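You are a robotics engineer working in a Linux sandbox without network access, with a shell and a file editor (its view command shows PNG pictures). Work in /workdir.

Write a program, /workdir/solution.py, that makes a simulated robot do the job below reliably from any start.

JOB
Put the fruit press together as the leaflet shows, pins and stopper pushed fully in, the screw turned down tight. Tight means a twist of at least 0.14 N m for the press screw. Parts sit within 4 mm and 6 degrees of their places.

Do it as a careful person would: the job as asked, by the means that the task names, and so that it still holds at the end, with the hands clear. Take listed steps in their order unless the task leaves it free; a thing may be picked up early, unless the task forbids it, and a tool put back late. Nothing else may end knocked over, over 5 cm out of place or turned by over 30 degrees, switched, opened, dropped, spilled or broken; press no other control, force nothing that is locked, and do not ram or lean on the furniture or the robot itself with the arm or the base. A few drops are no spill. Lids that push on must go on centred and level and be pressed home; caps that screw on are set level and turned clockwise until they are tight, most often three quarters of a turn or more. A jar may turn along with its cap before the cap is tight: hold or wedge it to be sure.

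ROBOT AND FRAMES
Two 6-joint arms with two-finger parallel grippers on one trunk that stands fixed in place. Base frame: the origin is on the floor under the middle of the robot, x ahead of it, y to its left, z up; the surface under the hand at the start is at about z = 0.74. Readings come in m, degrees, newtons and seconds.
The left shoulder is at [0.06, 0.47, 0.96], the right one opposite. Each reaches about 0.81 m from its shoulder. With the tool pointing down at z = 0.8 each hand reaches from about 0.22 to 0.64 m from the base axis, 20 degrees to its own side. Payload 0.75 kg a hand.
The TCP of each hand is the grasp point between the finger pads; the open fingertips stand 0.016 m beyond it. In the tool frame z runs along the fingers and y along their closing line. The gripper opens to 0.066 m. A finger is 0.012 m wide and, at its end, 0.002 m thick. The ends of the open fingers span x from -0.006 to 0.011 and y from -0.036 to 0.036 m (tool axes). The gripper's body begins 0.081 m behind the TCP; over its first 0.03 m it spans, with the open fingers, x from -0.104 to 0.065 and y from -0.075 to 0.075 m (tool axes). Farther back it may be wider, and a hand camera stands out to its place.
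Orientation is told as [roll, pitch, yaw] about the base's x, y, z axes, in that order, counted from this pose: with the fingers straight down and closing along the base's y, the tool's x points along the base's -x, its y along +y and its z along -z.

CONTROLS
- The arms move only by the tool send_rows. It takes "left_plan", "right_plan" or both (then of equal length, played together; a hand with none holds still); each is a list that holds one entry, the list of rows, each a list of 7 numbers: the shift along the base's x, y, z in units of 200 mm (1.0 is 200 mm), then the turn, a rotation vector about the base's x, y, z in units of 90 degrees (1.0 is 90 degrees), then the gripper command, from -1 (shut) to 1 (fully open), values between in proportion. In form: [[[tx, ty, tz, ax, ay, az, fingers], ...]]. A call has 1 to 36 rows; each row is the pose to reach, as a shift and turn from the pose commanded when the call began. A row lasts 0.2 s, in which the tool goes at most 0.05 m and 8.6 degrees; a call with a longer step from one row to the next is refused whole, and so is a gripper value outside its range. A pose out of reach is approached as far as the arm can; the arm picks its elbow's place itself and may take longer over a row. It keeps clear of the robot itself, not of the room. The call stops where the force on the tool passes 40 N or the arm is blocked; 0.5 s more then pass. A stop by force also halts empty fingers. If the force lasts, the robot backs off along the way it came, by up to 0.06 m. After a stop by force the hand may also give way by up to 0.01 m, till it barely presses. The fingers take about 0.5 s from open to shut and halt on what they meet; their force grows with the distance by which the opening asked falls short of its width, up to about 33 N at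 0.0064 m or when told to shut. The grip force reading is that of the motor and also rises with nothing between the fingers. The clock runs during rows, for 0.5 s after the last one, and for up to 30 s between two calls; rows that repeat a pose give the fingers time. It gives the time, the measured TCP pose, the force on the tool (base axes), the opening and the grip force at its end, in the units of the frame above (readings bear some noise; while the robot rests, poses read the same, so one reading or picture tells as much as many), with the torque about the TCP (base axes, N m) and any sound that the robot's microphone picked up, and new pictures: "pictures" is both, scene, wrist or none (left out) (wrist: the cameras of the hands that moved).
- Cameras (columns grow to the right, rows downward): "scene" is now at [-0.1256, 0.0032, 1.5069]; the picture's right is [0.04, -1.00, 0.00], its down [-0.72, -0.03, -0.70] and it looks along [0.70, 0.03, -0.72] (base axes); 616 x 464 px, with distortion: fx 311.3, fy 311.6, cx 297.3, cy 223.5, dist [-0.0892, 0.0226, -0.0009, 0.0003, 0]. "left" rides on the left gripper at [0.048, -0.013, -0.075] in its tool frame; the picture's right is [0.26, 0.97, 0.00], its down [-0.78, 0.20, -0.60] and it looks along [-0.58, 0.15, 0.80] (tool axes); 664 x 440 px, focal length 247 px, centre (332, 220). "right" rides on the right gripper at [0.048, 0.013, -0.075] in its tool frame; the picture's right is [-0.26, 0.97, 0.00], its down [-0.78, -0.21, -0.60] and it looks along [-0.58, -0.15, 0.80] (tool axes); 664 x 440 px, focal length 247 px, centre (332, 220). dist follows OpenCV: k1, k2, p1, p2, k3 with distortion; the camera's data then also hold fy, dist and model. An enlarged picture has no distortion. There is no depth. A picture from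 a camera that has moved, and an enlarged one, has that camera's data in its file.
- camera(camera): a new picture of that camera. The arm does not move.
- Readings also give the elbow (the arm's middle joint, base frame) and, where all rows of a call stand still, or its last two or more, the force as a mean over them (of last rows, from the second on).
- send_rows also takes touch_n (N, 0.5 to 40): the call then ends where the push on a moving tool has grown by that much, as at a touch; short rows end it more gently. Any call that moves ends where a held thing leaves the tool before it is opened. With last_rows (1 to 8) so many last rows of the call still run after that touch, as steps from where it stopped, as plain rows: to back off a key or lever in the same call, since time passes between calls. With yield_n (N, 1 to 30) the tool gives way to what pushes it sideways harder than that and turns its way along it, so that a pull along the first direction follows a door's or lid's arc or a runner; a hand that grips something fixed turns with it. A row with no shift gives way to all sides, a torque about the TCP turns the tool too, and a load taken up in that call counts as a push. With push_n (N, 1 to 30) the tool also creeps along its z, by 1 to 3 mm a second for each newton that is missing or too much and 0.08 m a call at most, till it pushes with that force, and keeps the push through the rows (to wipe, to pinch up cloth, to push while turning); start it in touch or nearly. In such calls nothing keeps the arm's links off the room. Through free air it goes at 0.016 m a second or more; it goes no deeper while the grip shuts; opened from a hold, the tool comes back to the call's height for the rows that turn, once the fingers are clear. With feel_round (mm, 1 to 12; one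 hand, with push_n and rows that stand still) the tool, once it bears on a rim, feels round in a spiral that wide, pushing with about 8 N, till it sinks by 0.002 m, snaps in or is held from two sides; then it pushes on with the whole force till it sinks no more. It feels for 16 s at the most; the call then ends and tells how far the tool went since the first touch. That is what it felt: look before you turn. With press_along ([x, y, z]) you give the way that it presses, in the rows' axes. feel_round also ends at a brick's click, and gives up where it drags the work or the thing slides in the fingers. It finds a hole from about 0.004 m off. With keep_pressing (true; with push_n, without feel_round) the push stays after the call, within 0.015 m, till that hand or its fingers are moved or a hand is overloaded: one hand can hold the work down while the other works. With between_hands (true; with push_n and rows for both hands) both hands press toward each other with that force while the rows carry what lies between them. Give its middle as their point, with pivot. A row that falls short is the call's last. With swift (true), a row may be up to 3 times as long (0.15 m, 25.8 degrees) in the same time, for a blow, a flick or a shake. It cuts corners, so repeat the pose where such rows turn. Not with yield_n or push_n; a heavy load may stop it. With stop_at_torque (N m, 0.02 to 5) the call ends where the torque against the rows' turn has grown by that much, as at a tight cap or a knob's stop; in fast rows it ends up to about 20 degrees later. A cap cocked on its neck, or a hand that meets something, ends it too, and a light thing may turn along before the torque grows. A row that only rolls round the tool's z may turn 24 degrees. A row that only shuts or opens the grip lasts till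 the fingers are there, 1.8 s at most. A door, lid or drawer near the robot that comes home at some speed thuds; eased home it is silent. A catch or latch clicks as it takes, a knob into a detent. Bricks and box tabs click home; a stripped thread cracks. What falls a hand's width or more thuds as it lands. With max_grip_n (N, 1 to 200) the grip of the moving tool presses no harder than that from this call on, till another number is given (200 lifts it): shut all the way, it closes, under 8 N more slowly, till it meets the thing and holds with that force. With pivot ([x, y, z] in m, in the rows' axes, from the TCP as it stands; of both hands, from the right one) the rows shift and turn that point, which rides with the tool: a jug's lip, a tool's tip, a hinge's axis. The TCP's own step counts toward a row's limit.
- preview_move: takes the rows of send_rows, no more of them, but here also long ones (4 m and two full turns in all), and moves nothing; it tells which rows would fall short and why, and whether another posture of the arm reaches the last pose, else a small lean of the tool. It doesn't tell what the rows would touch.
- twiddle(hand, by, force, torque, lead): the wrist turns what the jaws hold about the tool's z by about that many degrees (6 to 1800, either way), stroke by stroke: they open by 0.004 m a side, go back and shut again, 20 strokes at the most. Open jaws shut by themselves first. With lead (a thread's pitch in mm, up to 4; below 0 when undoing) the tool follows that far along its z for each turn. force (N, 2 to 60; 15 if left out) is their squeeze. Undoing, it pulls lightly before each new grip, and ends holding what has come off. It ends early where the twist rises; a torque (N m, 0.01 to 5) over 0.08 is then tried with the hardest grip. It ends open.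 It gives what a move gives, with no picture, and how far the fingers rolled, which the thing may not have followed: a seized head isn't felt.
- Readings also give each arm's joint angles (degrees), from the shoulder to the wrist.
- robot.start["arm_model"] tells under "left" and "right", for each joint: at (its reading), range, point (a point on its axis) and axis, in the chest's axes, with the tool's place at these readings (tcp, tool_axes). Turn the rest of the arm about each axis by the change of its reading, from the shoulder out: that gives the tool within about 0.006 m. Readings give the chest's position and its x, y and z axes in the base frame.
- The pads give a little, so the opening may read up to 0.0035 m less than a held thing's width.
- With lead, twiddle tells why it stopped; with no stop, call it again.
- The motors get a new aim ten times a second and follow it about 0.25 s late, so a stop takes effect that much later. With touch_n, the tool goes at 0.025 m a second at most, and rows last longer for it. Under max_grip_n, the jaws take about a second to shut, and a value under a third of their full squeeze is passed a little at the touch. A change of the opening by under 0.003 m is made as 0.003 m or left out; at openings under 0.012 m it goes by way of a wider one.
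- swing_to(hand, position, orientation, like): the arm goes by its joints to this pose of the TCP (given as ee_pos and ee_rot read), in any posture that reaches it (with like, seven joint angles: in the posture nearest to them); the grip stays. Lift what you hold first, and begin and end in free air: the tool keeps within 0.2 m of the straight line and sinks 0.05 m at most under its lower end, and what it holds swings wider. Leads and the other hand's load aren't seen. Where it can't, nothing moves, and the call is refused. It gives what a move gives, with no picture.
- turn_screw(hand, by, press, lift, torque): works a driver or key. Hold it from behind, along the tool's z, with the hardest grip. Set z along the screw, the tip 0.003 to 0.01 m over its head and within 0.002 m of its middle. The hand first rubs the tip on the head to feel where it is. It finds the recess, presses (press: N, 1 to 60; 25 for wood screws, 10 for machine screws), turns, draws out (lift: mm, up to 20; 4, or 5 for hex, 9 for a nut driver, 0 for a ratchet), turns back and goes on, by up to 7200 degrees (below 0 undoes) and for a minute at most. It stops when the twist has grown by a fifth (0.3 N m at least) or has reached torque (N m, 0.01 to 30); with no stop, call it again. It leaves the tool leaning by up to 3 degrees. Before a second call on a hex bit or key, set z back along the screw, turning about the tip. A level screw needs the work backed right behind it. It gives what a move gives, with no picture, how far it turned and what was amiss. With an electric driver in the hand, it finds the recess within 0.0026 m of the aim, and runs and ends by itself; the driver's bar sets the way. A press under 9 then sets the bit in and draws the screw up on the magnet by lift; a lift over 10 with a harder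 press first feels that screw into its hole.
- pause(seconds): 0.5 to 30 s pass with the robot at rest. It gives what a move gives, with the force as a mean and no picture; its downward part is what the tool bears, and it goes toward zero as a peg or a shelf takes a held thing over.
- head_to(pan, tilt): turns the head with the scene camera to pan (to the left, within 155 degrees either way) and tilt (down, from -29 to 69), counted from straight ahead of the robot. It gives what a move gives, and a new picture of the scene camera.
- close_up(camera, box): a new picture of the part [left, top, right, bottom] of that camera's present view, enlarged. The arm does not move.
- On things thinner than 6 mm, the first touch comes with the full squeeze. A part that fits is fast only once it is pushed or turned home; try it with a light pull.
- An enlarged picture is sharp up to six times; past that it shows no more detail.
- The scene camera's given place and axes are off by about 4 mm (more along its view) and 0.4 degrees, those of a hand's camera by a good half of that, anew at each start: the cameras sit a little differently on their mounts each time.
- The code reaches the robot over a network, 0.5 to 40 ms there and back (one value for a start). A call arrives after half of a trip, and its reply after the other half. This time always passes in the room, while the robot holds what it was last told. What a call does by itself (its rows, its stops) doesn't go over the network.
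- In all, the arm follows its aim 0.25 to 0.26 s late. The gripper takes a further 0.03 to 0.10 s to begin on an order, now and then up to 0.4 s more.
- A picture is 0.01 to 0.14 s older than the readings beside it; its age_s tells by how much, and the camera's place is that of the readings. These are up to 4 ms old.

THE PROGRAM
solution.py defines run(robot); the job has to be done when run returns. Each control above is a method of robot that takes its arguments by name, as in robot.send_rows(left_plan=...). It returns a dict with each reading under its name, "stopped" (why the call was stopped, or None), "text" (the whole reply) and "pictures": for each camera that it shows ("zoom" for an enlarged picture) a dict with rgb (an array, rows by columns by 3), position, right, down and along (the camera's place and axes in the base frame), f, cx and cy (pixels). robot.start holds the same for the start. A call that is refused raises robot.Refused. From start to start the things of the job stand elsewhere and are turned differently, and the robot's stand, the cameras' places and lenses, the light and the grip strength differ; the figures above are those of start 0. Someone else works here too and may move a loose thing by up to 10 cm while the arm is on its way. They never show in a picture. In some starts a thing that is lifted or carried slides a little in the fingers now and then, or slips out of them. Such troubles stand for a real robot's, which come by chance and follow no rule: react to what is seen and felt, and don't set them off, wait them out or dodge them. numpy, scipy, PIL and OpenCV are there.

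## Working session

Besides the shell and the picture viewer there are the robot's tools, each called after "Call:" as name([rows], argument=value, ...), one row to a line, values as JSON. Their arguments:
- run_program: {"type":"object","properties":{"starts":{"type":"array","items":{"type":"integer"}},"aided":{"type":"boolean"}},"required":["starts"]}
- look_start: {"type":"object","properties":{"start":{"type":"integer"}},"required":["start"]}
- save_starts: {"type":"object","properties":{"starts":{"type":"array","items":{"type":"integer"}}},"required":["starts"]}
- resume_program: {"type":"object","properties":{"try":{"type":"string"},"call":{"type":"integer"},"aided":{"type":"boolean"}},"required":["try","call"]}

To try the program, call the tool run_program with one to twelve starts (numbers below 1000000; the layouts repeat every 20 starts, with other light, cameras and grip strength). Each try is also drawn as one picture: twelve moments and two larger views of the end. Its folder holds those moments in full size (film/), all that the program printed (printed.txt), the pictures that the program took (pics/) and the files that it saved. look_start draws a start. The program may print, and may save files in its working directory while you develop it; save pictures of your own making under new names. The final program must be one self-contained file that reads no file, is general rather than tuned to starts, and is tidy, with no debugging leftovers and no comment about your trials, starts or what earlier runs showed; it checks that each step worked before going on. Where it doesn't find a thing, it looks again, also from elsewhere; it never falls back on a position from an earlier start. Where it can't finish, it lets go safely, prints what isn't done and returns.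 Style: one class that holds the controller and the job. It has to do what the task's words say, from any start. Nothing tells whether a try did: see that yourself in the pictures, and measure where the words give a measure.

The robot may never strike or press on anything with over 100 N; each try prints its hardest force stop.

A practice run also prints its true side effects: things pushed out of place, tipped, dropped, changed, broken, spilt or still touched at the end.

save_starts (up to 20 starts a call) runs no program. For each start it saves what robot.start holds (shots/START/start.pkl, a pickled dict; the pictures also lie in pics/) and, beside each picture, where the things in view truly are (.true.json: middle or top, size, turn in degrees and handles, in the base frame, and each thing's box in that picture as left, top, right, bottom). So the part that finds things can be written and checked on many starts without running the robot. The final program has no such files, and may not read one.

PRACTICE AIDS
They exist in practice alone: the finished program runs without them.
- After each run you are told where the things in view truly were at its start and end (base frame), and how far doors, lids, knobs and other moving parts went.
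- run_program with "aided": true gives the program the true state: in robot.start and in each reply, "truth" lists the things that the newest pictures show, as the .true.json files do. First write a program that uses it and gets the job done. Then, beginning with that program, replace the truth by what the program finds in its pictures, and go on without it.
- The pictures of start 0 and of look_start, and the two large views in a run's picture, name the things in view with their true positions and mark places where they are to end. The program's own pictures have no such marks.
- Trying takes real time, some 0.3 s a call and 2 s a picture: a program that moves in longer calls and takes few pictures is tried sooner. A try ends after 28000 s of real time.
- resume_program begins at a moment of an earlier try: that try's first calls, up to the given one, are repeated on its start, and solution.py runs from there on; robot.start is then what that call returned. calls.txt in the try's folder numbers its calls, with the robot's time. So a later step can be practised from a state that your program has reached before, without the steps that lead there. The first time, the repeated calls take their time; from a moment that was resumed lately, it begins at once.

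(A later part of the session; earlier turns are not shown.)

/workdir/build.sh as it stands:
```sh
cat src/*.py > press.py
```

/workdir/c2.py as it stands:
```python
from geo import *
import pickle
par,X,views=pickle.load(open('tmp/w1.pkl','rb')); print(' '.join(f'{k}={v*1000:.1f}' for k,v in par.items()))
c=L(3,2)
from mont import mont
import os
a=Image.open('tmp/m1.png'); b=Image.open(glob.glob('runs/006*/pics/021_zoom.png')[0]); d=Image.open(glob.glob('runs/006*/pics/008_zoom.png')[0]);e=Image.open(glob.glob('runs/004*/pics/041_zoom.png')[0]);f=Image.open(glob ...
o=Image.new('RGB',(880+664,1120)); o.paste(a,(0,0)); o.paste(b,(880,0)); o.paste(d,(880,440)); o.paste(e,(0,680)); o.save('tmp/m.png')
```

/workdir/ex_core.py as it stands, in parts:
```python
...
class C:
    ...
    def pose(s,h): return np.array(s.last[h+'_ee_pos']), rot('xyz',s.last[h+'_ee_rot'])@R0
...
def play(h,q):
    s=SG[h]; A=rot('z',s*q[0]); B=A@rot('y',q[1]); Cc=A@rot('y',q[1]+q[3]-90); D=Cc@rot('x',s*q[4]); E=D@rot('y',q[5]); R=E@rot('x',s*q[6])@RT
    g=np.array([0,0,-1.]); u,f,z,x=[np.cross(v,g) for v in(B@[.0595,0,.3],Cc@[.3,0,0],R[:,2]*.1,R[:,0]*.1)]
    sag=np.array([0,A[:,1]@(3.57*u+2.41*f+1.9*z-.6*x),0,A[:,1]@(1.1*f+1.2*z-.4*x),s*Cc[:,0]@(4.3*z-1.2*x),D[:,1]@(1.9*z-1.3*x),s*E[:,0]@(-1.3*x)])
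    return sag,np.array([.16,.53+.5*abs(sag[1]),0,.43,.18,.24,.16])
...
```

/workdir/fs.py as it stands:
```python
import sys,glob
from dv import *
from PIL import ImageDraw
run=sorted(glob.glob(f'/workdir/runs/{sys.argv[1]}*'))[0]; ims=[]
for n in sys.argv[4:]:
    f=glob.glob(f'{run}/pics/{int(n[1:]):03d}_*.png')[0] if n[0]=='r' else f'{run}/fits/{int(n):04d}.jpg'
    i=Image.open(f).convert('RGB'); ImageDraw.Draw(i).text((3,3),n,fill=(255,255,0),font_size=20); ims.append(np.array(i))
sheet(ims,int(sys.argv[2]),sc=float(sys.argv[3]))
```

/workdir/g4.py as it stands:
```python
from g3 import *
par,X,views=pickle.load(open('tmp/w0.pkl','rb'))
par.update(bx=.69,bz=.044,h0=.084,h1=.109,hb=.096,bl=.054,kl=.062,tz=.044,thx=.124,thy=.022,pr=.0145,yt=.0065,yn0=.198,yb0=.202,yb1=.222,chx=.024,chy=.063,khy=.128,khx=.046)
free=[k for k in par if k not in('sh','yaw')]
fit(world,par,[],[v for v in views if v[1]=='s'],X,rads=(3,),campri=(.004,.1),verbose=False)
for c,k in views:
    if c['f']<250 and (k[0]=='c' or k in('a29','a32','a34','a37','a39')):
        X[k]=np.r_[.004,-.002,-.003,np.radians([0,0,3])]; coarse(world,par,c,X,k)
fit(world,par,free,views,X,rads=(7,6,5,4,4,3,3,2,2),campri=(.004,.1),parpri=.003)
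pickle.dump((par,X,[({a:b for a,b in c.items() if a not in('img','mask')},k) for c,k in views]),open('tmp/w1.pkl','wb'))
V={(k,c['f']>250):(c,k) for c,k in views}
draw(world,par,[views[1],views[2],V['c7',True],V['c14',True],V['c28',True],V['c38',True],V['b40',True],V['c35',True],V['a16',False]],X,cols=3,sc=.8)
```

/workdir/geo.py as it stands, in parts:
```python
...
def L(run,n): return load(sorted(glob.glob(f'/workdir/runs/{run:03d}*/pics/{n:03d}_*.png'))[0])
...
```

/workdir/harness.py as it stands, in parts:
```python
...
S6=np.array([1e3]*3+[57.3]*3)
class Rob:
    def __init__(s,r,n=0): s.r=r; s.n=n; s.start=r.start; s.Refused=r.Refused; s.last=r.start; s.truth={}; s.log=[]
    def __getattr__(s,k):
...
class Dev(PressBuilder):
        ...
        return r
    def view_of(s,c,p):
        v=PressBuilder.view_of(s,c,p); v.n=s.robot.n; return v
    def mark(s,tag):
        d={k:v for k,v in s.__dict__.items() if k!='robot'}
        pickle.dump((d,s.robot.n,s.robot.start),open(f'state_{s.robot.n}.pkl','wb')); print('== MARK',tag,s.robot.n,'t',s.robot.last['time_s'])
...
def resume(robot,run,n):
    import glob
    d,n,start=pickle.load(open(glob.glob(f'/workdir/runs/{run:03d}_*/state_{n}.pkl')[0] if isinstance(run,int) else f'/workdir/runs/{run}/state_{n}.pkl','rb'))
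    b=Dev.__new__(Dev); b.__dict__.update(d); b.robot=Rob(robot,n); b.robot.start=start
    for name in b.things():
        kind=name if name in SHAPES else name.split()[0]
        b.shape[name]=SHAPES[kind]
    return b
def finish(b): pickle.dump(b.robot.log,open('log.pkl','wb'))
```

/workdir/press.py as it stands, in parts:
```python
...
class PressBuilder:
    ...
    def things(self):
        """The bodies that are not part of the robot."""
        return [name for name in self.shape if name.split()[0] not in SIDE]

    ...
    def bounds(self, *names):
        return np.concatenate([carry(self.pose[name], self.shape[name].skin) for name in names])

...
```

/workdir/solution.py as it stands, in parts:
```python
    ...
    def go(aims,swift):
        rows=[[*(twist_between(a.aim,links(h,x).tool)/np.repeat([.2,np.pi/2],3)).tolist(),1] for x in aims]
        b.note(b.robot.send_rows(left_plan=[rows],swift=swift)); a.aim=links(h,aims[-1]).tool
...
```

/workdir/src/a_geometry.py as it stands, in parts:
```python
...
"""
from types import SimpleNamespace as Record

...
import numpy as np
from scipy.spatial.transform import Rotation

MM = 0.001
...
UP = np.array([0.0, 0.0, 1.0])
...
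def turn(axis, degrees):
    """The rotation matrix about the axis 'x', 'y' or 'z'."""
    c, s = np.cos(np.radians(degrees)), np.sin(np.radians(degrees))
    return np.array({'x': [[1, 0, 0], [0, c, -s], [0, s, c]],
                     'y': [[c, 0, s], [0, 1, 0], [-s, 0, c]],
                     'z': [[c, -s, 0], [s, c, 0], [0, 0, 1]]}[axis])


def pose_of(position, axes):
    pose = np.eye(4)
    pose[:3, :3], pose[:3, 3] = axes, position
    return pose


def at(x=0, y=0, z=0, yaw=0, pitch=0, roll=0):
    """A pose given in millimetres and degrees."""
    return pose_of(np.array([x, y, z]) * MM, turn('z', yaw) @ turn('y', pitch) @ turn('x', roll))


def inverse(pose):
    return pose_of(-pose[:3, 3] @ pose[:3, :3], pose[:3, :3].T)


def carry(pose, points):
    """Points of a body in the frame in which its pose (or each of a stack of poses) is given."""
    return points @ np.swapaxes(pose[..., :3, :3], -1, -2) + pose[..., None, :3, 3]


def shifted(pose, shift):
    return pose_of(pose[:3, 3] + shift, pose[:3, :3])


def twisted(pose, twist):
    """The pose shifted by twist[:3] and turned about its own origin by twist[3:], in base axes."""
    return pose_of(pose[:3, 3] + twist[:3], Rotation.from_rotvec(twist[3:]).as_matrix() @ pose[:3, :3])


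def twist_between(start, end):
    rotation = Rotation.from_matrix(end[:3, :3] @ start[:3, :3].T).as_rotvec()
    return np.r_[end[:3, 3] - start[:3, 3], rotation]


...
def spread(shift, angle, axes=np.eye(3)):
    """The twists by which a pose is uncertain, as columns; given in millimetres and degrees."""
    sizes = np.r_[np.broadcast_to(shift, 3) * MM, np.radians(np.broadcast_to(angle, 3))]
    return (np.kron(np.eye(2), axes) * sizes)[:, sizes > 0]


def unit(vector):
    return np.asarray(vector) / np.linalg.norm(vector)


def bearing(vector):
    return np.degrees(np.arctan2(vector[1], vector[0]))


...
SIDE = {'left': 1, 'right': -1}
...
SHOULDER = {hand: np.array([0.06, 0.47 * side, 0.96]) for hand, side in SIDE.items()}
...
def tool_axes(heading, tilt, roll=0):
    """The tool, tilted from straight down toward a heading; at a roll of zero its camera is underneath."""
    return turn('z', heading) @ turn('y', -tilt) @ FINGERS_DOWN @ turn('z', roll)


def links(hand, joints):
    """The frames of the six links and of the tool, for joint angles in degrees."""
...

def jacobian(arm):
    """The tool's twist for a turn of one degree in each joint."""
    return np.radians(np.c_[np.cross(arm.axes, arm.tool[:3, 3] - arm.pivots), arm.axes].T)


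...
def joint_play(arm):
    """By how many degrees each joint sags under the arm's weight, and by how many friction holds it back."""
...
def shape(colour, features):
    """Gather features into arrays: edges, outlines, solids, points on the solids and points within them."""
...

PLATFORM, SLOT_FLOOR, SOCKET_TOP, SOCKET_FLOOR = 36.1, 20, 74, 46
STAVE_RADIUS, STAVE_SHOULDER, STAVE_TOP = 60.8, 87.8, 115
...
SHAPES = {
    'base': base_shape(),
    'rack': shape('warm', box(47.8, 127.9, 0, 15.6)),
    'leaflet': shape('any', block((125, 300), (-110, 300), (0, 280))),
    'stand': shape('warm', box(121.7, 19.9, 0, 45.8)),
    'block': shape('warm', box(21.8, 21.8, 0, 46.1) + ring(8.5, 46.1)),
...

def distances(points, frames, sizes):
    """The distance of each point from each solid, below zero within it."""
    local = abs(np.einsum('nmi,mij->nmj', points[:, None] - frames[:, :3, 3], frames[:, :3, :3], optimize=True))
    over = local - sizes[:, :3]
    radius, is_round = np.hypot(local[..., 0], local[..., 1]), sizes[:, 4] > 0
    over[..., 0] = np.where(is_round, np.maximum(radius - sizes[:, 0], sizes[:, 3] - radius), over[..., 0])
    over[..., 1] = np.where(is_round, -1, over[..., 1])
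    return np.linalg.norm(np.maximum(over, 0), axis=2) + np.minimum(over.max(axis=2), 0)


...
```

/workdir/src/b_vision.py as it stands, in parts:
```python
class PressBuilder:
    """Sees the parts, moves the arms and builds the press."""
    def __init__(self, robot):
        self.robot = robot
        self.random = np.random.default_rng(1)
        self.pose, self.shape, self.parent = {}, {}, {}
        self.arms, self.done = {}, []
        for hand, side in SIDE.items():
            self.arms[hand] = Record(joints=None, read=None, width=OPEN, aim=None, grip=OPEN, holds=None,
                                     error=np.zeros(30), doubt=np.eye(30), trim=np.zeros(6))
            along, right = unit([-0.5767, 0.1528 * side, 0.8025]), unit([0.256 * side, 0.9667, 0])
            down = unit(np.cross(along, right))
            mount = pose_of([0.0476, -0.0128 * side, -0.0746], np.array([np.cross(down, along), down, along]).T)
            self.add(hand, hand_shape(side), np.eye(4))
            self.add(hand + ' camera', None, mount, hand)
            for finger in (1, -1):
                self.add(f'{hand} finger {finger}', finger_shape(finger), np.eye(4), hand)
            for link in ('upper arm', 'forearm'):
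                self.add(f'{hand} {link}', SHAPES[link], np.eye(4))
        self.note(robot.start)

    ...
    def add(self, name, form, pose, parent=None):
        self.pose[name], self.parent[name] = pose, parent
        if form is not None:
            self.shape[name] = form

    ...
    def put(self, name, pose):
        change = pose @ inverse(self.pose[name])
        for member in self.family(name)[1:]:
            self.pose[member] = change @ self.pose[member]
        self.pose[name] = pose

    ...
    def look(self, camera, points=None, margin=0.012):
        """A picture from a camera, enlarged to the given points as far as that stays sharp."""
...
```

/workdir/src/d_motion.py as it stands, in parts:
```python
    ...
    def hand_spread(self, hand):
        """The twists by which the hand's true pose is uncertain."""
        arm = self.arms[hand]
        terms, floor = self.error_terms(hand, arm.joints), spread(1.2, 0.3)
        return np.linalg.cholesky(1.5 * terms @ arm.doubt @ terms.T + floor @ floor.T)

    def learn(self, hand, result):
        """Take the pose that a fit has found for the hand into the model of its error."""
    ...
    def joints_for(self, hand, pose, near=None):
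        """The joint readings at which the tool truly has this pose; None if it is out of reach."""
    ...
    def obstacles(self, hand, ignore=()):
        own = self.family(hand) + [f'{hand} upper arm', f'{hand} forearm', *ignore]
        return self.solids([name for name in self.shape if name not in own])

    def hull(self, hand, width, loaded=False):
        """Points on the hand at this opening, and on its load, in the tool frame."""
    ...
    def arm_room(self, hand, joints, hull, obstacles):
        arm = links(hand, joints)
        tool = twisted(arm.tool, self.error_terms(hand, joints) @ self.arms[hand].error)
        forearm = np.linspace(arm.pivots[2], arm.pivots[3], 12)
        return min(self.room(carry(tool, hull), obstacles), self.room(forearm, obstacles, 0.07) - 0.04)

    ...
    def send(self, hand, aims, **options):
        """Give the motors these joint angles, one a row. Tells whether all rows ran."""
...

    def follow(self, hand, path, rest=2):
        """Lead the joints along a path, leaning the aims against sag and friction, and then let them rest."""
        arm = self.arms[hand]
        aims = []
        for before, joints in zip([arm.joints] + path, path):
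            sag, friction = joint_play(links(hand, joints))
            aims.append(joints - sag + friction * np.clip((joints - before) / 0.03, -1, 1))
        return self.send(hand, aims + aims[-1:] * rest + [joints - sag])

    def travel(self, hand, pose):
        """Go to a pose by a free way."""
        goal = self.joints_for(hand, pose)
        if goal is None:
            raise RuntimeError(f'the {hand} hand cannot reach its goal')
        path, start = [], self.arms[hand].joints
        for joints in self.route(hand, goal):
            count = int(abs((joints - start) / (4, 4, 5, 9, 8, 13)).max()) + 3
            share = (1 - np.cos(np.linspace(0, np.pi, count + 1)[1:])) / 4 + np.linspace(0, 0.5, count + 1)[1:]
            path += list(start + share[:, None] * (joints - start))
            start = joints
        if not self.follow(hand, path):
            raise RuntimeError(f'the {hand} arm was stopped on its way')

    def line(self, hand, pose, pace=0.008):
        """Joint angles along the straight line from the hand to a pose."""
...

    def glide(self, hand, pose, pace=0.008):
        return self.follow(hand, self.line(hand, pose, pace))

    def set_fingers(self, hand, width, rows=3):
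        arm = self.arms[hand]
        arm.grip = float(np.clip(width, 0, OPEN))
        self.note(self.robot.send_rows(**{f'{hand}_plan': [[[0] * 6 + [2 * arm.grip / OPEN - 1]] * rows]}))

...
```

View /workdir/tmp/m.png

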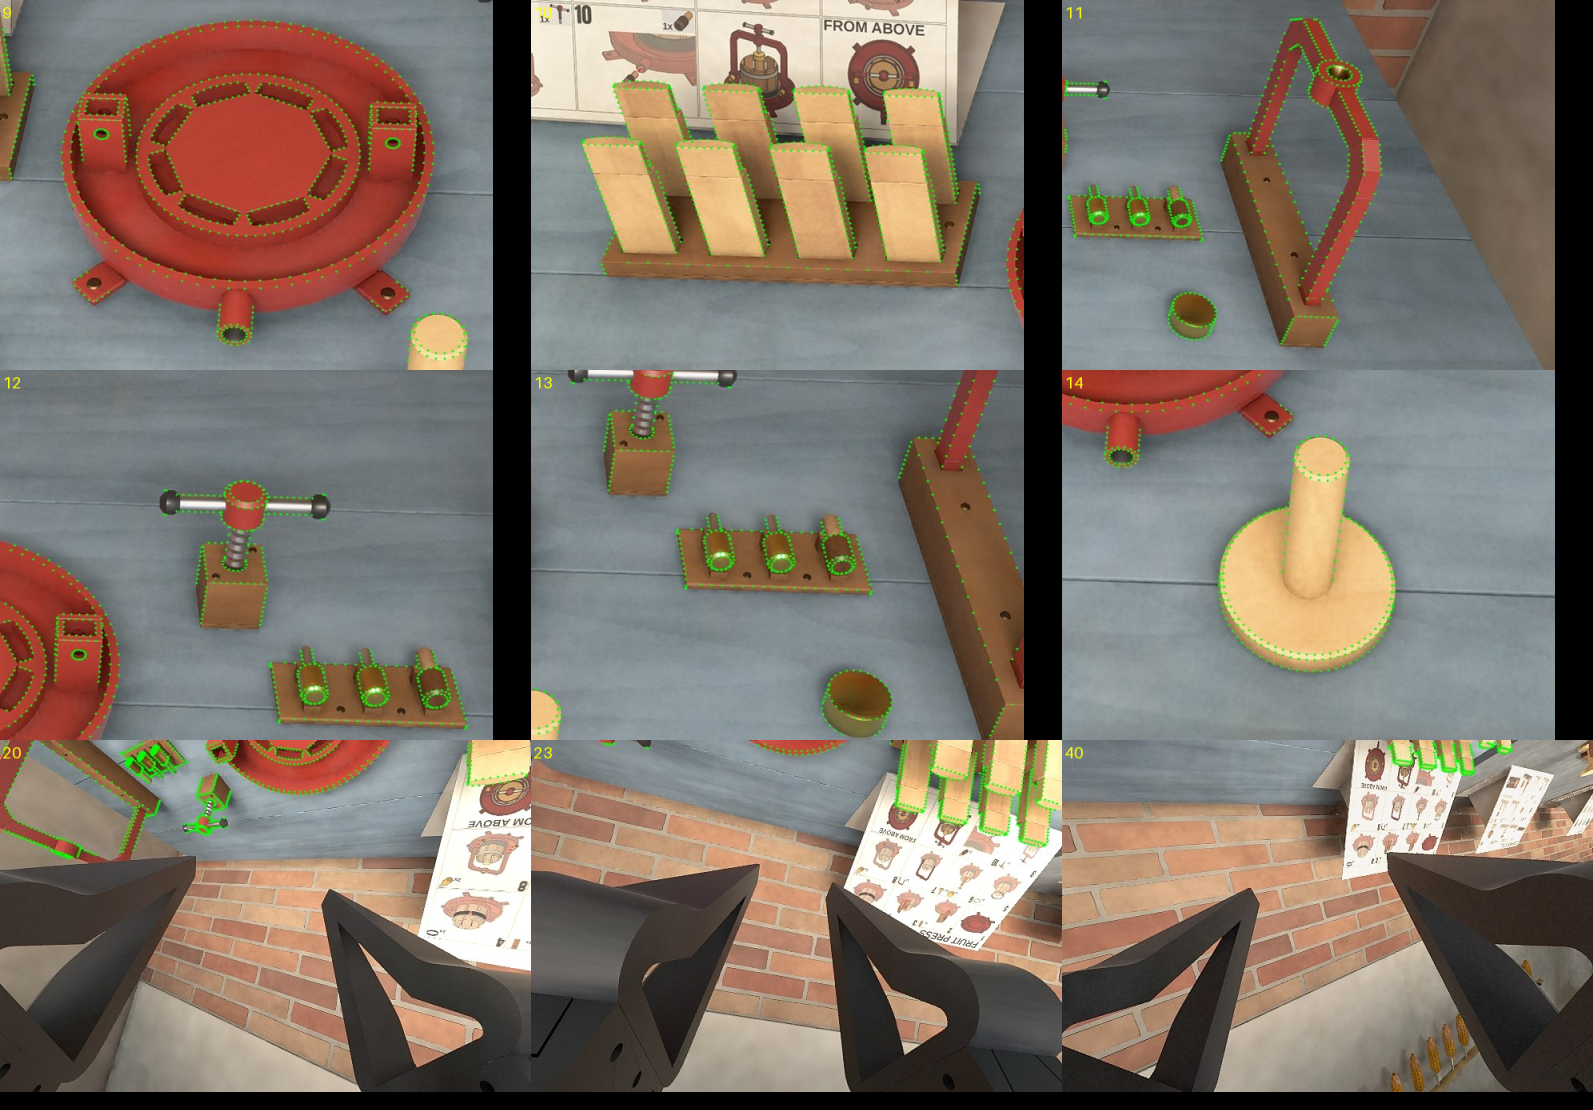

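```bash
cd /workdir && mkdir -p old && mv an?.py c1.py c2.py ex?.py f?.py t?.py g2.py g4.py kin.py old/ 2>/dev/null
python - <<'EOF'
import re
s=open('src/a_geometry.py').read()
s=s.replace('''def distances(points, frames, sizes):''','''def grasps(width, opening, places, headings, tilts, bother=0.0):
    """Poses of the tool on a part, each with the part's width there and the opening that goes round it."""
    return [Record(pose=pose_of(np.array(place) * MM, tool_axes(heading, tilt, roll)), width=width * MM,
                   opening=opening * MM, bother=bother + roll / 600)
            for place in places for heading in headings for tilt in tilts for roll in (0, 180)]


GRASPS = {
    'stave': grasps(8.5, 26, [(-2.5, 0, 108)], (90, -90), range(10, 71, 10))
    + grasps(8.5, 26, [(-2.5, 0, 112)], (90, -90), range(10, 71, 10), 0.5)
    + grasps(38.8, 52, [(-4, 0, 104)], (0,), range(40, 81, 10), 0.2)
    + grasps(38.8, 52, [(-6, 0, 111)], (0,), range(40, 81, 10), 0.5)
    + grasps(38.8, 52, [(-8, 0, 116)], (0,), range(40, 81, 10), 1),
}


def distances(points, frames, sizes):''')
open('src/a_geometry.py','w').write(s)
EOF
cat > src/f_handling.py <<'EOF'
    # ------------------------------------------------------------ choosing grasps

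    def strain(self, hand, pose, hull, obstacles):
        """How awkward a pose of the hand is: zero with room and reach to spare, infinite with none."""
        joints = self.joints_for(hand, pose)
        if joints is None or joints[2] < 26:
            return np.inf
        room = self.arm_room(hand, joints, hull, obstacles)
        spare = np.array([(joints[2] - 25) / 20, (abs(joints[4]) + 8) / 28, (174 - abs(joints[3:]).max()) / 20,
                          (room + 0.0005) / 0.006])
        return np.maximum(1 / spare - 1, 0).sum() if spare.min() > 0 else np.inf

    def leaned(self, hand, pose, degrees):
        """The tool turned about its point so that the wrist comes nearer to the shoulder."""
        axis = unit(np.cross(pose[:3, 2], pose[:3, 3] - SHOULDER[hand]))
        return twisted(pose, np.r_[0, 0, 0, np.radians(degrees) * axis])
EOF
sh build.sh
cat > p1.py <<'EOF'
from harness import *
class R: start=None; Refused=Exception
b=resume(R,8,41)
for n in b.things(): print(n,(b.pose[n][:3,3]*1000), round(bearing(b.pose[n][:3,0]),1))
h='left'
staves=[f'stave {k}' for k in range(8)]
G=GRASPS['stave']
ob=b.obstacles(h,staves)
take=np.array([[min(b.strain(h,b.leaned(h,b.pose[s]@g.pose,l),b.hull(h,g.opening),ob)+l/6 for l in (0,3,6)) for g in G] for s in staves])
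angs=[22.5,67.5,112.5,157.5,-22.5,-67.5,-112.5,-157.5]
slots=[b.pose['base']@at(yaw=a)@at(STAVE_RADIUS,0,SLOT_FLOOR) for a in angs]
leave=np.array([[b.strain(h,shifted(s,.01*UP)@g.pose,b.hull(h,g.width+.004),ob)+g.bother for g in G] for s in slots])
tot=take[:,None]+leave[None]
print(angs); print(tot.min(2)); print(tot.argmin(2))
from scipy.optimize import linear_sum_assignment as L
i,j=L(np.minimum(tot.min(2),99))
for a,c in zip(i,j):
    g=G[tot[a,c].argmin()]; print(a,angs[c],tot[a,c].min(),g.pose[:3,3]*1e3,g.pose[:3,2],g.bother,b.joints_for(h,slots[c]@g.pose))
EOF
time python p1.py
```

```text
base [581.02  54.78 740.  ] -0.3
rack [627.69 350.   740.  ] -0.3
stand [ 559.3  -380.34  740.  ] -0.2
block [ 680.32 -160.59  740.  ] -0.2
cradle [ 592.37 -250.34  740.  ] -0.3
plunger [356.31 -59.35 740.  ] 0.0
cap [ 461.84 -281.71  740.  ] -0.0
wide hoop [378.95 282.88 740.  ] 0.0
narrow hoop [381.79 473.95 740.  ] 0.0
stave 0 [598.13 446.14 744.  ] -0.3
stave 1 [597.84 382.14 744.  ] -0.3
stave 2 [597.54 318.14 744.  ] -0.3
stave 3 [597.24 254.14 744.  ] -0.3
stave 4 [658.13 445.86 744.  ] -0.3
stave 5 [657.84 381.86 744.  ] -0.3
stave 6 [657.54 317.86 744.  ] -0.3
stave 7 [657.24 253.87 744.  ] -0.3
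yoke [ 559.3  -380.34  744.  ] -0.2
screw [ 680.32 -160.59  744.  ] -0.2
pin 0 [ 571.95 -208.25  761.  ] -0.3
pin 1 [ 571.77 -250.25  761.  ] -0.3
stopper [ 571.58 -292.25  761.  ] -0.3
leaflet [627.69 350.   740.  ] -0.3
[22.5, 67.5, 112.5, 157.5, -22.5, -67.5, -112.5, -157.5]
[[0.   0.   0.   0.2  0.2  0.2  0.   0.  ]
 [0.   0.   0.   0.84 0.2  0.2  0.11 0.  ]
 [0.   0.   0.   2.25 0.2  0.2  1.52 0.94]
 [0.   0.   0.    inf 0.2  0.2   inf 2.92]
 [1.61 1.21 1.29 4.66 0.2  0.2  3.82 2.28]
 [1.01 1.   1.    inf 0.2  0.2   inf  inf]
 [0.81 0.9  0.81  inf 0.2  0.2   inf  inf]
 [0.89 0.9  0.89  inf 0.2  0.2   inf  inf]]
[[22 18 20 10 60 60  6  4]
 [22 18 20  6 60 60  6  4]
 [22 18 20  6 60 60  6  4]
 [22 18 20  0 60 60  0  2]
 [22 18 18  4 64 62  7  5]
 [22 20 20  0 64 62  0  0]
 [24 22 24  0 60 60  0  0]
 [24 26 24  0 60 60  0  0]]
0 157.5 0.1955372972767695 [ -2.5   0.  108. ] [ 0.    0.87 -0.5 ] 0.0 [-24.55  63.15  41.9  -59.12  81.52 102.98]
1 -112.5 0.11471268939471924 [ -2.5   0.  108. ] [ 0.    0.64 -0.77] 0.0 [-48.82  54.69  48.32  26.12  43.08 -38.18]
2 -157.5 0.9426588346036877 [ -2.5   0.  108. ] [ 0.    0.5  -0.87] 0.0 [-39.86  48.85  55.62 -15.9   50.39  37.1 ]
3 67.5 0.0 [ -2.5   0.  108. ] [ 0.   -0.5  -0.87] 0.0 [-36.62  50.24  53.01  11.01  48.32 -17.45]
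4 -22.5 0.2 [ -4.   0. 104.] [ 0.98  0.   -0.17] 0.2 [-43.7   59.33  64.45 -41.62 -29.91  35.88]
5 -67.5 0.2 [ -4.   0. 104.] [ 0.94  0.   -0.34] 0.2 [-33.03  59.65  56.28  88.94 -32.23 -72.52]
6 22.5 0.8115667385333711 [ -2.5   0.  108. ] [ 0.   -0.87 -0.5 ] 0.0 [-25.66  56.95  54.38 -66.2   39.27  87.75]
7 112.5 0.88685289438203 [ -2.5   0.  108. ] [ 0.   -0.87 -0.5 ] 0.0 [ -52.44   54.1    60.26   68.37   65.54 -104.53]
real	0m4.230s
user	0m4.113s
sys	0m0.144s
```

```bash
cd /workdir && python - <<'EOF'
s=open('src/a_geometry.py').read()
s=s.replace('''def jacobian(arm):
    """The tool's twist for a turn of one degree in each joint."""
    return np.radians(np.c_[np.cross(arm.axes, arm.tool[:3, 3] - arm.pivots), arm.axes].T)''','''def jacobian(arm, point=None):
    """The twist of the tool, or of a point that rides on it, for a turn of one degree in each joint."""
    point = arm.tool[:3, 3] if point is None else point
    return np.radians(np.c_[np.cross(arm.axes, point - arm.pivots), arm.axes].T)''')
s=s.replace('''def distances(points, frames, sizes):''','''def mating(depth, least, play, turns=(0,), way=-1):
    """How a part goes into its place, along its own z: the depth, the least depth for letting go, the play."""
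    return Record(depth=depth * MM, least=least * MM, play=play * MM, turns=turns, way=way)


ROUND = range(0, 360, 15)
MATINGS = {
    'stave': mating(PLATFORM - SLOT_FLOOR, 5, 0.75),
}


def kind_of(name):
    return name.rstrip(' 0123456789')


def distances(points, frames, sizes):''')
s=s.replace('from types import','from itertools import product\nfrom types import')
open('src/a_geometry.py','w').write(s)
s=open('src/b_vision.py').read()
s=s.replace("trim=np.zeros(6))","trim=np.zeros((2, 6)))")
s=s.replace("""            self.add(hand + ' camera', None, mount, hand)
""","""            self.add(hand + ' camera', None, mount, hand)
            self.add(hand + ' grip', None, np.eye(4), hand)
""")
open('src/b_vision.py','w').write(s)
s=open('src/d_motion.py').read()
a=s.index('    def follow('); b=s.index('    def travel(')
s=s[:a]+'''    def follow(self, hand, path, rest=2, free=True):
        """Lead the joints along a path, leaning the aims against sag and friction, and then let them rest."""
        arm = self.arms[hand]
        aims = []
        for before, joints in zip([arm.joints] + path, path):
            sag, friction = joint_play(links(hand, joints)) + arm.trim
            way = np.clip((joints - before) / 0.02, -1, 1)
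            aims.append(joints - sag + friction * way)
        start = arm.joints
        whole = self.send(hand, aims + aims[-1:] * rest + [joints - sag])
        if whole and free:
            miss = np.clip(arm.joints - joints, -0.6, 0.6)
            moved = abs(arm.joints - start) > 0.08
            arm.trim += np.array([0.25 * miss * moved, -0.1 * miss * way * moved])
        return whole

'''+s[b:]
s=s.replace('''    def glide(self, hand, pose, pace=0.008):
        return self.follow(hand, self.line(hand, pose, pace))
''','''    def glide(self, hand, pose, pace=0.008, free=True):
        return self.follow(hand, self.line(hand, pose, pace), free=free)

    def settle(self, hand, name, goal, axis, slack, tries=8):
        """Bring the hand, or what it holds, to a goal: within the slack across the axis, and loosely along it.

        Every joint that moves stops a little off its mark, so as few are moved as will do.
        """
        arm = self.arms[hand]
        weights = np.diag(np.repeat([1 / slack, 1 / np.radians(1.0)], 3))
        weights[:3, :3] += np.outer(axis, axis) * (1 / 0.002 - 1 / slack)
        for _ in range(tries):
            miss = weights @ twist_between(self.pose[name], goal)
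            if np.linalg.norm(miss) < 1:
                return True
            frames = links(hand, arm.joints)
            effect = weights @ jacobian(frames, self.pose[name][:3, 3])
            scatter = 0.04 + 0.6 * MM * np.linalg.norm(np.linalg.pinv(jacobian(frames), 0.02)[:, :3], axis=1)
            options = []
            for chosen in list(product((0, 1), repeat=6))[1:]:
                part = effect * chosen
                step = np.linalg.solve(part.T @ part + 0.03 * np.eye(6), part.T @ miss)
                left = ((miss - part @ step) ** 2).sum() + 0.3 * ((part * scatter) ** 2).sum()
                options.append((left + 0.03 * step @ step, step))
            self.follow(hand, [arm.joints + min(options, key=lambda option: option[0])[1]])
        return False
''')
open('src/d_motion.py','w').write(s)
EOF
cat >> src/f_handling.py <<'EOF'

    def way_to_take(self, hand, name, grasp, obstacles):
        """The least awkward pose for this grasp on the part where it is."""
        hull, options = self.hull(hand, grasp.opening), []
        for yaw in MATINGS[kind_of(name)].turns:
            pose = self.pose[name] @ at(yaw=yaw) @ grasp.pose
            for lean in (0, 3, 6):
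                tool = self.leaned(hand, pose, lean)
                options.append(Record(cost=self.strain(hand, tool, hull, obstacles) + lean / 6, yaw=yaw,
                                      tool=inverse(self.pose[name]) @ tool))
                if options[-1].cost < 0.5 + lean / 6:
                    break
        return min(options, key=lambda option: option.cost)

    def way_to_leave(self, hand, name, tool, width, seat, obstacles):
        """The least awkward turn of the part in its seat, and depth for letting go, with the tool so on the part."""
        fit, hull, options = MATINGS[kind_of(name)], self.hull(hand, width + 0.006), []
        for yaw in fit.turns:
            for depth in np.unique(np.linspace(fit.least, fit.depth, 4)):
                pose = seat @ at(z=fit.way * (depth - fit.depth) / MM, yaw=yaw)
                cost = self.strain(hand, pose @ tool, hull, obstacles) + (fit.depth - depth) / fit.depth
                options.append(Record(cost=cost, seat=seat @ at(yaw=yaw), depth=depth))
        return min(options, key=lambda option: option.cost)

    def plan(self, name, seat, hands=SIDE, ignore=()):
        """The least awkward hand and grasp for bringing a part to its seat."""
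        best = Record(cost=np.inf)
        for hand in hands:
            here, there = self.obstacles(hand, ignore), self.obstacles(hand, [name, *ignore])
            for grasp in GRASPS[kind_of(name)]:
                if grasp.bother < best.cost:
                    take = self.way_to_take(hand, name, grasp, here)
                    if grasp.bother + take.cost < best.cost:
                        leave = self.way_to_leave(hand, name, grasp.pose, grasp.width, seat, there)
                        cost = grasp.bother + take.cost + leave.cost
                        if cost < best.cost:
                            best = Record(cost=cost, hand=hand, grasp=grasp, take=take)
        return best

    def way_out(self, hand, pose, width):
        """A shift that takes the open fingers clear of what lies between them."""
        hull, obstacles, options = self.hull(hand, width), self.obstacles(hand), []
        for angle in range(-90, 91, 15):
            shift = -0.04 * pose[:3, :3] @ turn('y', angle)[:, 2]
            if shift[2] > 0.004:
                costs = [self.strain(hand, shifted(pose, share * shift), hull, obstacles) for share in (0.2, 0.5, 1)]
                options.append((np.minimum(costs, 50).sum() + abs(angle) / 200 - 10 * shift[2], shift))
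        return min(options, key=lambda option: option[0])[1]

    # ------------------------------------------------------------ taking and placing

    def sight(self, hand, name, body, doubt, around=()):
        """Look at a part with the hand's and the scene's camera, and fit the hand and the body that bears the part."""
        views = [self.look(hand), self.look('scene', np.concatenate([self.bounds(name), *around]))]
        result = self.fit(views, {hand: self.hand_spread(hand), body: doubt})
        if result.overall > 0.5:
            self.learn(hand, result)
        return result

    def sight_load(self, hand, scale=1.0, around=()):
        """Find how the held part sits in the fingers."""
        doubt = spread(scale * np.array([1, 0.4, 1]), scale * np.array([0.7, 1.5, 0.7]), self.pose[hand][:3, :3])
        self.pose[f'{hand} grip'] = self.pose[hand]
        return self.sight(hand, self.arms[hand].holds, f'{hand} grip', doubt, around)

    def take(self, name, plan, lift):
        hand, grasp, arm = plan.hand, plan.grasp, self.arms[plan.hand]
        shift = self.way_out(hand, self.pose[name] @ plan.take.tool, grasp.opening)
        arm.grip = grasp.opening
        self.travel(hand, shifted(self.pose[name] @ plan.take.tool, shift))
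        result = self.sight(hand, name, name, spread((1.5, 1.5, 0.5), 1))
        tool = self.pose[name] @ plan.take.tool
        self.glide(hand, shifted(tool, 0.5 * shift))
        self.glide(hand, tool)
        self.settle(hand, hand, tool, tool[:3, 2], 0.0015, 3)
        self.set_fingers(hand, 0)
        if not grasp.width - 0.006 < arm.width < grasp.width + 0.003:
            raise RuntimeError(f'the {name} is not in the fingers')
        self.hold(hand, name, self.pose[name] @ at(yaw=plan.take.yaw) @ grasp.pose)
        self.glide(hand, shifted(self.pose[hand], lift * UP), 0.006, free=False)
        self.sight_load(hand, 2)

    def hold(self, hand, name, meant):
        """Let a part ride on the hand, squared up between the fingers as the grasp was meant."""
        tool = self.pose[hand]
        squared = twisted(meant, np.r_[tool[:3, 1] * ((tool[:3, 3] - meant[:3, 3]) @ tool[:3, 1]),
                                       np.cross(meant[:3, 1], tool[:3, 1])])
        self.put(name, squared @ inverse(meant) @ self.pose[name])
        self.parent[name], self.arms[hand].holds = f'{hand} grip', name

    def let_go(self, hand, opening):
        arm = self.arms[hand]
        if arm.holds:
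            self.parent[arm.holds], arm.holds = None, None
        self.set_fingers(hand, opening)
        self.glide(hand, shifted(self.pose[hand], self.way_out(hand, self.pose[hand], opening)), 0.006)

    def tool_for(self, hand, pose):
        """The pose of the tool that brings its load to this pose."""
        return pose @ inverse(self.pose[self.arms[hand].holds]) @ self.pose[hand]

    def insert(self, hand, seat):
        """Lead the held part into its seat, far enough for letting go."""
        arm = self.arms[hand]
        name, fit = arm.holds, MATINGS[kind_of(arm.holds)]
        leave = self.way_to_leave(hand, name, inverse(self.pose[name]) @ self.pose[hand], arm.width, seat,
                                  self.obstacles(hand))
        axis = fit.way * seat[:3, 2]
        mouth = shifted(leave.seat, -fit.depth * axis)
        around = [carry(mouth, self.shape[name].skin)]

        def depth():
            return (self.pose[name] - mouth)[:3, 3] @ axis

        self.travel(hand, self.tool_for(hand, shifted(mouth, -0.025 * axis)))
        self.sight_load(hand, 1, around)
        self.glide(hand, self.tool_for(hand, shifted(mouth, -0.004 * axis)))
        for attempt in range(12):
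            self.sight_load(hand, 0.5, around)
            ok = self.settle(hand, name, shifted(mouth, -0.0025 * axis), axis, 0.6 * fit.play)
            self.say('settled', ok, twist_between(mouth, self.pose[name]))
            self.glide(hand, self.tool_for(hand, shifted(mouth, 0.006 * axis)), 0.004, free=False)
            self.say('pressed', twist_between(mouth, self.pose[name]))
            if depth() > 0.003:
                break
        else:
            raise RuntimeError(f'the {name} does not go in')
        self.glide(hand, self.tool_for(hand, shifted(mouth, leave.depth * axis)), 0.004, free=False)
        self.sight_load(hand, 0.7, around)
        self.say('in', leave.depth * 1000, twist_between(mouth, self.pose[name]))
EOF
cat > src/g_job.py <<'EOF'

    # ------------------------------------------------------------ the job

    def say(self, *words):
        pass

    def set_staves(self):
        slots = [self.pose['base'] @ at(yaw=yaw) @ at(STAVE_RADIUS, 0, SLOT_FLOOR)
                 for yaw in (22.5, 67.5, 157.5, 112.5, -22.5, -67.5, -112.5, -157.5)]
        staves = [f'stave {k}' for k in range(8)]
        if not hasattr(self, 'costs'):
            self.costs = {name: [min(self.plan(name, slot, ['left'], staves).cost, 99) for slot in slots] for name in staves}
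        for index, slot in enumerate(slots):
            if index < len(self.done):
                continue
            options = []
            waiting = [name for name in staves if name not in self.done]
            for name in waiting:
                rest = np.array([self.costs[other][index + 1:] for other in waiting if other != name]).reshape(7 - index, 7 - index)
                plan = self.plan(name, slot, ['left'])
                options.append((plan.cost + rest[linear_sum_assignment(rest)].sum(), name, plan))
            _, name, plan = min(options, key=lambda option: option[0])
            self.say(name, index, plan.cost, plan.grasp.pose[:3, 3] * 1e3, plan.grasp.pose[:3, 2], plan.grasp.bother)
            yield name, slot, plan
            self.done.append(name)
EOF
sed -i 's/^from scipy.spatial.transform import Rotation/from scipy.optimize import linear_sum_assignment\nfrom scipy.spatial.transform import Rotation/' src/a_geometry.py
python - <<'EOF'
s=open('harness.py').read()
s=s.replace('''    def view_of(s,c,p):''','''    def say(s,*w): print(s.robot.n,*[(x*S6).round(1) if isinstance(x,np.ndarray) and x.shape==(6,) else (round(x,3) if isinstance(x,float) else x) for x in w])
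    def follow(s,hand,path,*a,**k):
        arm=s.arms[hand]; q0=arm.joints; tr=arm.trim.copy(); r=PressBuilder.follow(s,hand,path,*a,**k)
        s.robot.moves.append(dict(n=s.robot.n,hand=hand,q0=q0,path=np.array(path),q=arm.joints,trim=tr,holds=arm.holds,free=k.get('free',True),force=arm.force)); return r
    def sight(s,hand,name,body,doubt,around=()):
        h0=s.pose[hand]; g0=inverse(h0)@s.pose[body]; p0=s.pose[name]
        r=PressBuilder.sight(s,hand,name,body,doubt,around)
        s.say('  sight',name,'all %.2f part %.2f/%d'%(r.overall,r.share[name],r.amount[name]),'hand',twist_between(h0,s.pose[hand]),'part',twist_between(p0,s.pose[name]),'w %.1f'%(s.arms[hand].width*1e3)); return r
    def view_of(s,c,p):''')
s=s.replace("s.log=[]","s.log=[]; s.moves=[]")
s=s.replace("def finish(b): pickle.dump(b.robot.log,open('log.pkl','wb'))","def finish(b): pickle.dump(b.robot.log,open('log.pkl','wb')); pickle.dump(b.robot.moves,open('moves.pkl','wb'))")
s=s.replace('''    for name in b.things():
        kind=name if name in SHAPES else name.split()[0]
        b.shape[name]=SHAPES[kind]''','''    for name in b.things(): b.shape[name]=SHAPES[kind_of(name)]
    for h,a in b.arms.items():
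        if a.trim.shape!=(2,6): a.trim=np.zeros((2,6)); b.add(h+' grip',None,b.pose[h],h)''')
open('harness.py','w').write(s)
EOF
sh build.sh
cat > p1.py <<'EOF'
from harness import *
class R: start=None; Refused=Exception
b=resume(R,8,41)
t=time.time()
for name,slot,plan in b.set_staves():
    l=b.way_to_leave('left',name,plan.grasp.pose,plan.grasp.width,slot,b.obstacles('left',[name]))
    print('   ',plan.take.cost,l.cost,l.depth,time.time()-t, b.way_out('left',b.pose[name]@plan.take.tool,plan.grasp.opening)*1e3)
    b.put(name,slot)
EOF
time python p1.py
```

```text
41 stave 5 0 1.327 [ -2.5   0.  108. ] [ 0.   -0.77 -0.64] 0.0
    1.3274684251712356 0.0 0.016100000000000003 15.964123487472534 [ -0.62 -17.    36.2 ]
41 stave 3 1 0.093 [ -2.5   0.  108. ] [ 0.   -0.64 -0.77] 0.0
    0.09310479054479814 0.0 0.016100000000000003 17.95021939277649 [ 0.12 25.71 30.64]
41 stave 0 2 0.676 [ -2.5   0.  108. ] [ 0.    0.64 -0.77] 0.0
    0.07655707446222704 0.5993727476042636 0.016100000000000003 20.67194151878357 [ -0.12 -25.71  30.64]
41 stave 6 3 1.612 [ -2.5   0.  108. ] [ 0.   -0.5  -0.87] 0.0
    1.0859359334895504 0.5260836727523663 0.008700000000000001 23.146162748336792 [-4.05 20.36 34.19]
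41 stave 7 4 3.735 [ -8.   0. 116.] [ 0.77  0.   -0.64] 1.3
    0.0 2.434798520046775 0.005 25.928245544433594 [-30.64   0.14  25.71]
41 stave 2 5 4.028 [ -8.   0. 116.] [ 0.87  0.   -0.5 ] 1.3
    0.0 2.72755736388482 0.005 28.050757884979248 [-28.28   0.13  28.28]
41 stave 1 6 0.192 [ -2.5   0.  108. ] [ 0.    0.64 -0.77] 0.0
    0.19249431784843307 0.0 0.016100000000000003 28.653637647628784 [ 0.11 22.94 32.77]
41 stave 4 7 2.348 [ -2.5   0.  108. ] [ 0.    0.34 -0.94] 0.0
    1.660645909070992 0.6875957755655147 0.016100000000000003 29.138086318969727 [-0.9  33.02 22.56]
real	0m30.006s
user	0m30.022s
sys	0m0.121s
```

```bash
cd /workdir && cat > solution.py <<'EOF'
import sys; sys.path.insert(0,'/workdir')
from harness import *
def run(robot):
    b=resume(robot,8,41)
    try:
        for name,slot,plan in b.set_staves():
            b.take(name,plan,0.03); b.mark('held')
            b.insert('left',slot)
            b.let_go('left',plan.grasp.width+.009)
            r=b.sight('left',name,name,spread((2,2,4),2)); b.say('final',twist_between(slot,b.pose[name]))
            if len(b.done)==1: break
    except Exception: traceback.print_exc(limit=-3)
    finish(b)
EOF
```

```text
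(no output)
```

Call:
resume_program(try="008_start0", call=41)

```text
start 0: the program ran to its end; ended at 179 s after 68 calls; force stops 0; side effects: none; picture: runs/012_start0/film.png
truly, at the start (base frame, m): basket stave middle [0.6, 0.441, 0.801], turned -90.0 degrees; basket stave middle [0.6, 0.377, 0.801], turned -90.0 degrees; basket stave middle [0.6, 0.313, 0.801], turned -90.0 degrees; basket stave middle [0.6, 0.249, 0.801], turned -90.0 degrees; basket stave middle [0.66, 0.441, 0.801], turned -90.0 degrees; basket stave middle [0.66, 0.377, 0.801], turned -90.0 degrees; basket stave middle [0.66, 0.313, 0.801], turned -90.0 degrees; basket stave middle [0.66, 0.249, 0.801], turned -90.0 degrees; wide black hoop middle [0.382, 0.277, 0.753], turned -82.0 degrees; narrow bright hoop middle [0.384, 0.468, 0.748], turned -107.0 degrees; press plunger middle [0.36, -0.065, 0.807], turned -67.0 degrees; thrust cap middle [0.468, -0.287, 0.75], turned -117.0 degrees; press yoke middle [0.565, -0.385, 0.856], turned 0.0 degrees; yoke pin middle [0.601, -0.213, 0.761], turned -90.0 degrees; yoke pin middle [0.601, -0.255, 0.761], turned -90.0 degrees; spout stopper middle [0.601, -0.297, 0.761], turned -90.0 degrees
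truly, at the end (base frame, m): basket stave middle [0.6, 0.441, 0.801], turned -90.0 degrees; basket stave middle [0.6, 0.377, 0.801], turned -90.0 degrees; basket stave middle [0.6, 0.313, 0.801], turned -90.0 degrees; basket stave middle [0.609, 0.106, 0.821], turned -23.0 degrees; basket stave middle [0.66, 0.441, 0.801], turned -90.0 degrees; basket stave middle [0.641, 0.073, 0.821], turned -67.0 degrees; basket stave middle [0.66, 0.313, 0.801], turned -90.0 degrees; basket stave middle [0.66, 0.249, 0.801], turned -90.0 degrees; wide black hoop middle [0.382, 0.277, 0.753], turned -82.0 degrees; narrow bright hoop middle [0.384, 0.468, 0.748], turned -107.0 degrees; press plunger middle [0.36, -0.065, 0.807], turned -67.0 degrees; thrust cap middle [0.468, -0.287, 0.75], turned -117.0 degrees; press yoke middle [0.565, -0.385, 0.856], turned 0.0 degrees; yoke pin middle [0.601, -0.213, 0.761], turned -90.0 degrees; yoke pin middle [0.601, -0.255, 0.761], turned -90.0 degrees; spout stopper middle [0.601, -0.297, 0.761], turned -90.0 degrees
41 stave 5 0 1.327 [ -2.5   0.  108. ] [ 0.   -0.77 -0.64] 0.0
44   sight stave 5 all 0.83 part 0.79/79 hand [-0.2  2.  -3.6  0.2 -0.   0. ] part [ 0.1  0.1 -0.1  0.2  0.  -0.3] w 26.0
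50   sight stave 5 all 0.86 part 0.85/101 hand [ 0.2  0.3 -0.4  0.   0.   0.1] part [-1.3  0.  -0.2  0.3  0.7  0.8] w 8.1
== MARK held 50 t 101.6
53   sight stave 5 all 0.92 part 0.91/119 hand [-2.3 -0.4  0.6 -0.1  0.2 -0. ] part [-2.4 -0.9  0.5 -0.5 -0.1  0.1] w 8.1
56   sight stave 5 all 0.93 part 0.92/118 hand [-0.6 -0.2 -0.2  0.1 -0.1  0.1] part [-0.4  0.1 -0.2  0.1 -0.2  0. ] w 8.1
64 settled False [ 0.2  0.5  4.8  0.  -0.1  0.7]
65 pressed [ 0.3  0.1 -3.4 -0.2 -0.1  0. ]
68   sight stave 5 all 0.91 part 0.87/110 hand [-0.3 -0.5 -0.4 -0.   0.  -0.1] part [-0.5  0.4 -0.2  0.3 -0.  -0.2] w 8.1
68 in 16.1 [ -0.1  -0.2 -11.4   0.   -0.1  -0.3]
72   sight stave 5 all 0.90 part 0.86/144 hand [ 0.   0.   0.3 -0.   0.   0.1] part [ 0.2  0.  -0.7 -0.1  0.2 -0.3] w 18.1
72 final [ 0.1 -0.2  4.  -0.   0.  -0.5]
72 stave 3 1 0.093 [ -2.5   0.  108. ] [ 0.   -0.64 -0.77] 0.0
75   sight stave 3 all 0.87 part 0.87/142 hand [ 0.4  0.4 -0.7 -0.  -0.2  0.1] part [-0.4 -0.3  0.2  0.1 -0.  -0.5] w 26.0
81   sight stave 3 all 0.86 part 0.92/130 hand [ 0.1 -0.2 -0.1  0.  -0.  -0.1] part [-0.2  0.2  0.1  0.1  0.  -0. ] w 8.3
== MARK held 81 t 142.5
85   sight stave 3 all 0.92 part 0.83/111 hand [-0.5 -0.6 -0.  -0.  -0.  -0. ] part [-0.3 -0.9 -0.1 -0.1 -0.2  0.6] w 8.3
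88   sight stave 3 all 0.90 part 0.89/111 hand [ 0.1  0.1 -0.1 -0.   0.   0. ] part [-0.6  0.4 -0.   0.1  0.2  0.1] w 8.3
90 settled True [ 0.  -0.1  2.6  0.3  0.  -0.1]
91 pressed [ 2.5 -2.1 -0.1 -0.2 -0.6 -0.4]
93   sight stave 3 all 0.91 part 0.82/108 hand [-0.2 -0.3 -0.1  0.  -0.   0. ] part [ 0.4 -0.5 -0.1 -0.1 -0.3  0.2] w 8.3
101 settled False [ 0.4 -0.4  2.2  0.2 -0.5 -0. ]
102 pressed [ 0.6  0.2 -6.   0.  -0.2  0. ]
105   sight stave 3 all 0.90 part 0.82/100 hand [-0.  -0.1 -0.2 -0.1 -0.  -0. ] part [-1.   0.2 -0.3  0.1  0.5  0.1] w 8.3
105 in 16.1 [ -0.   -0.4 -12.    0.1   0.1  -0.1]
109   sight stave 3 all 0.91 part 0.76/132 hand [ 0.2  0.1  0.   0.   0.1 -0. ] part [-0.5 -0.1  0.1 -0.1  0.6  0.3] w 18.2
109 final [-0.5 -0.5  4.2  0.   0.7  0.1]
```

```bash
cd /workdir && python - <<'EOF'
s=open('src/a_geometry.py').read()
s=s.replace("36.1, 20, 74, 46","36.1, 24.1, 74, 46").replace("mating(PLATFORM - SLOT_FLOOR, 5, 0.75)","mating(PLATFORM - SLOT_FLOOR, 4, 0.75)")
open('src/a_geometry.py','w').write(s)
s=open('src/f_handling.py').read()
old=s[s.index("            ok = self.settle(hand, name, shifted(mouth, -0.0025"):s.index("            self.say('pressed'")]
new='''            swing = jacobian(links(hand, arm.joints), mouth[:3, 3])[:3, 1]
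            ok = self.settle(hand, name, shifted(mouth, -0.003 * unit(swing)), unit(swing), 0.6 * fit.play)
            self.say('settled', ok, twist_between(mouth, self.pose[name]))
            step = np.eye(6)[1] * (0.006 - depth()) / (swing @ axis)
            self.follow(hand, [arm.joints + share * step for share in (0.4, 0.7, 1)], free=False)
'''
s=s.replace(old,new)
open('src/f_handling.py','w').write(s)
EOF
sh build.sh; cat > solution.py <<'EOF'
import sys; sys.path.insert(0,'/workdir')
from harness import *
def run(robot):
    b=resume(robot,8,41)
    try:
        for name,slot,plan in b.set_staves():
            b.mark('next')
            b.take(name,plan,0.03)
            b.insert('left',slot)
            b.let_go('left',plan.grasp.width+.009)
            r=b.sight('left',name,name,spread((2,2,4),2)); b.say('final',twist_between(slot,b.pose[name]))
        b.mark('staves')
    except Exception: traceback.print_exc(limit=-3)
    finish(b)
EOF
python fs.py 012 3 0.8 43 44 49 50 55 56 87 88 108
```

```text
python3.13: can't open file '/workdir/fs.py': [Errno 2] No such file or directory
```

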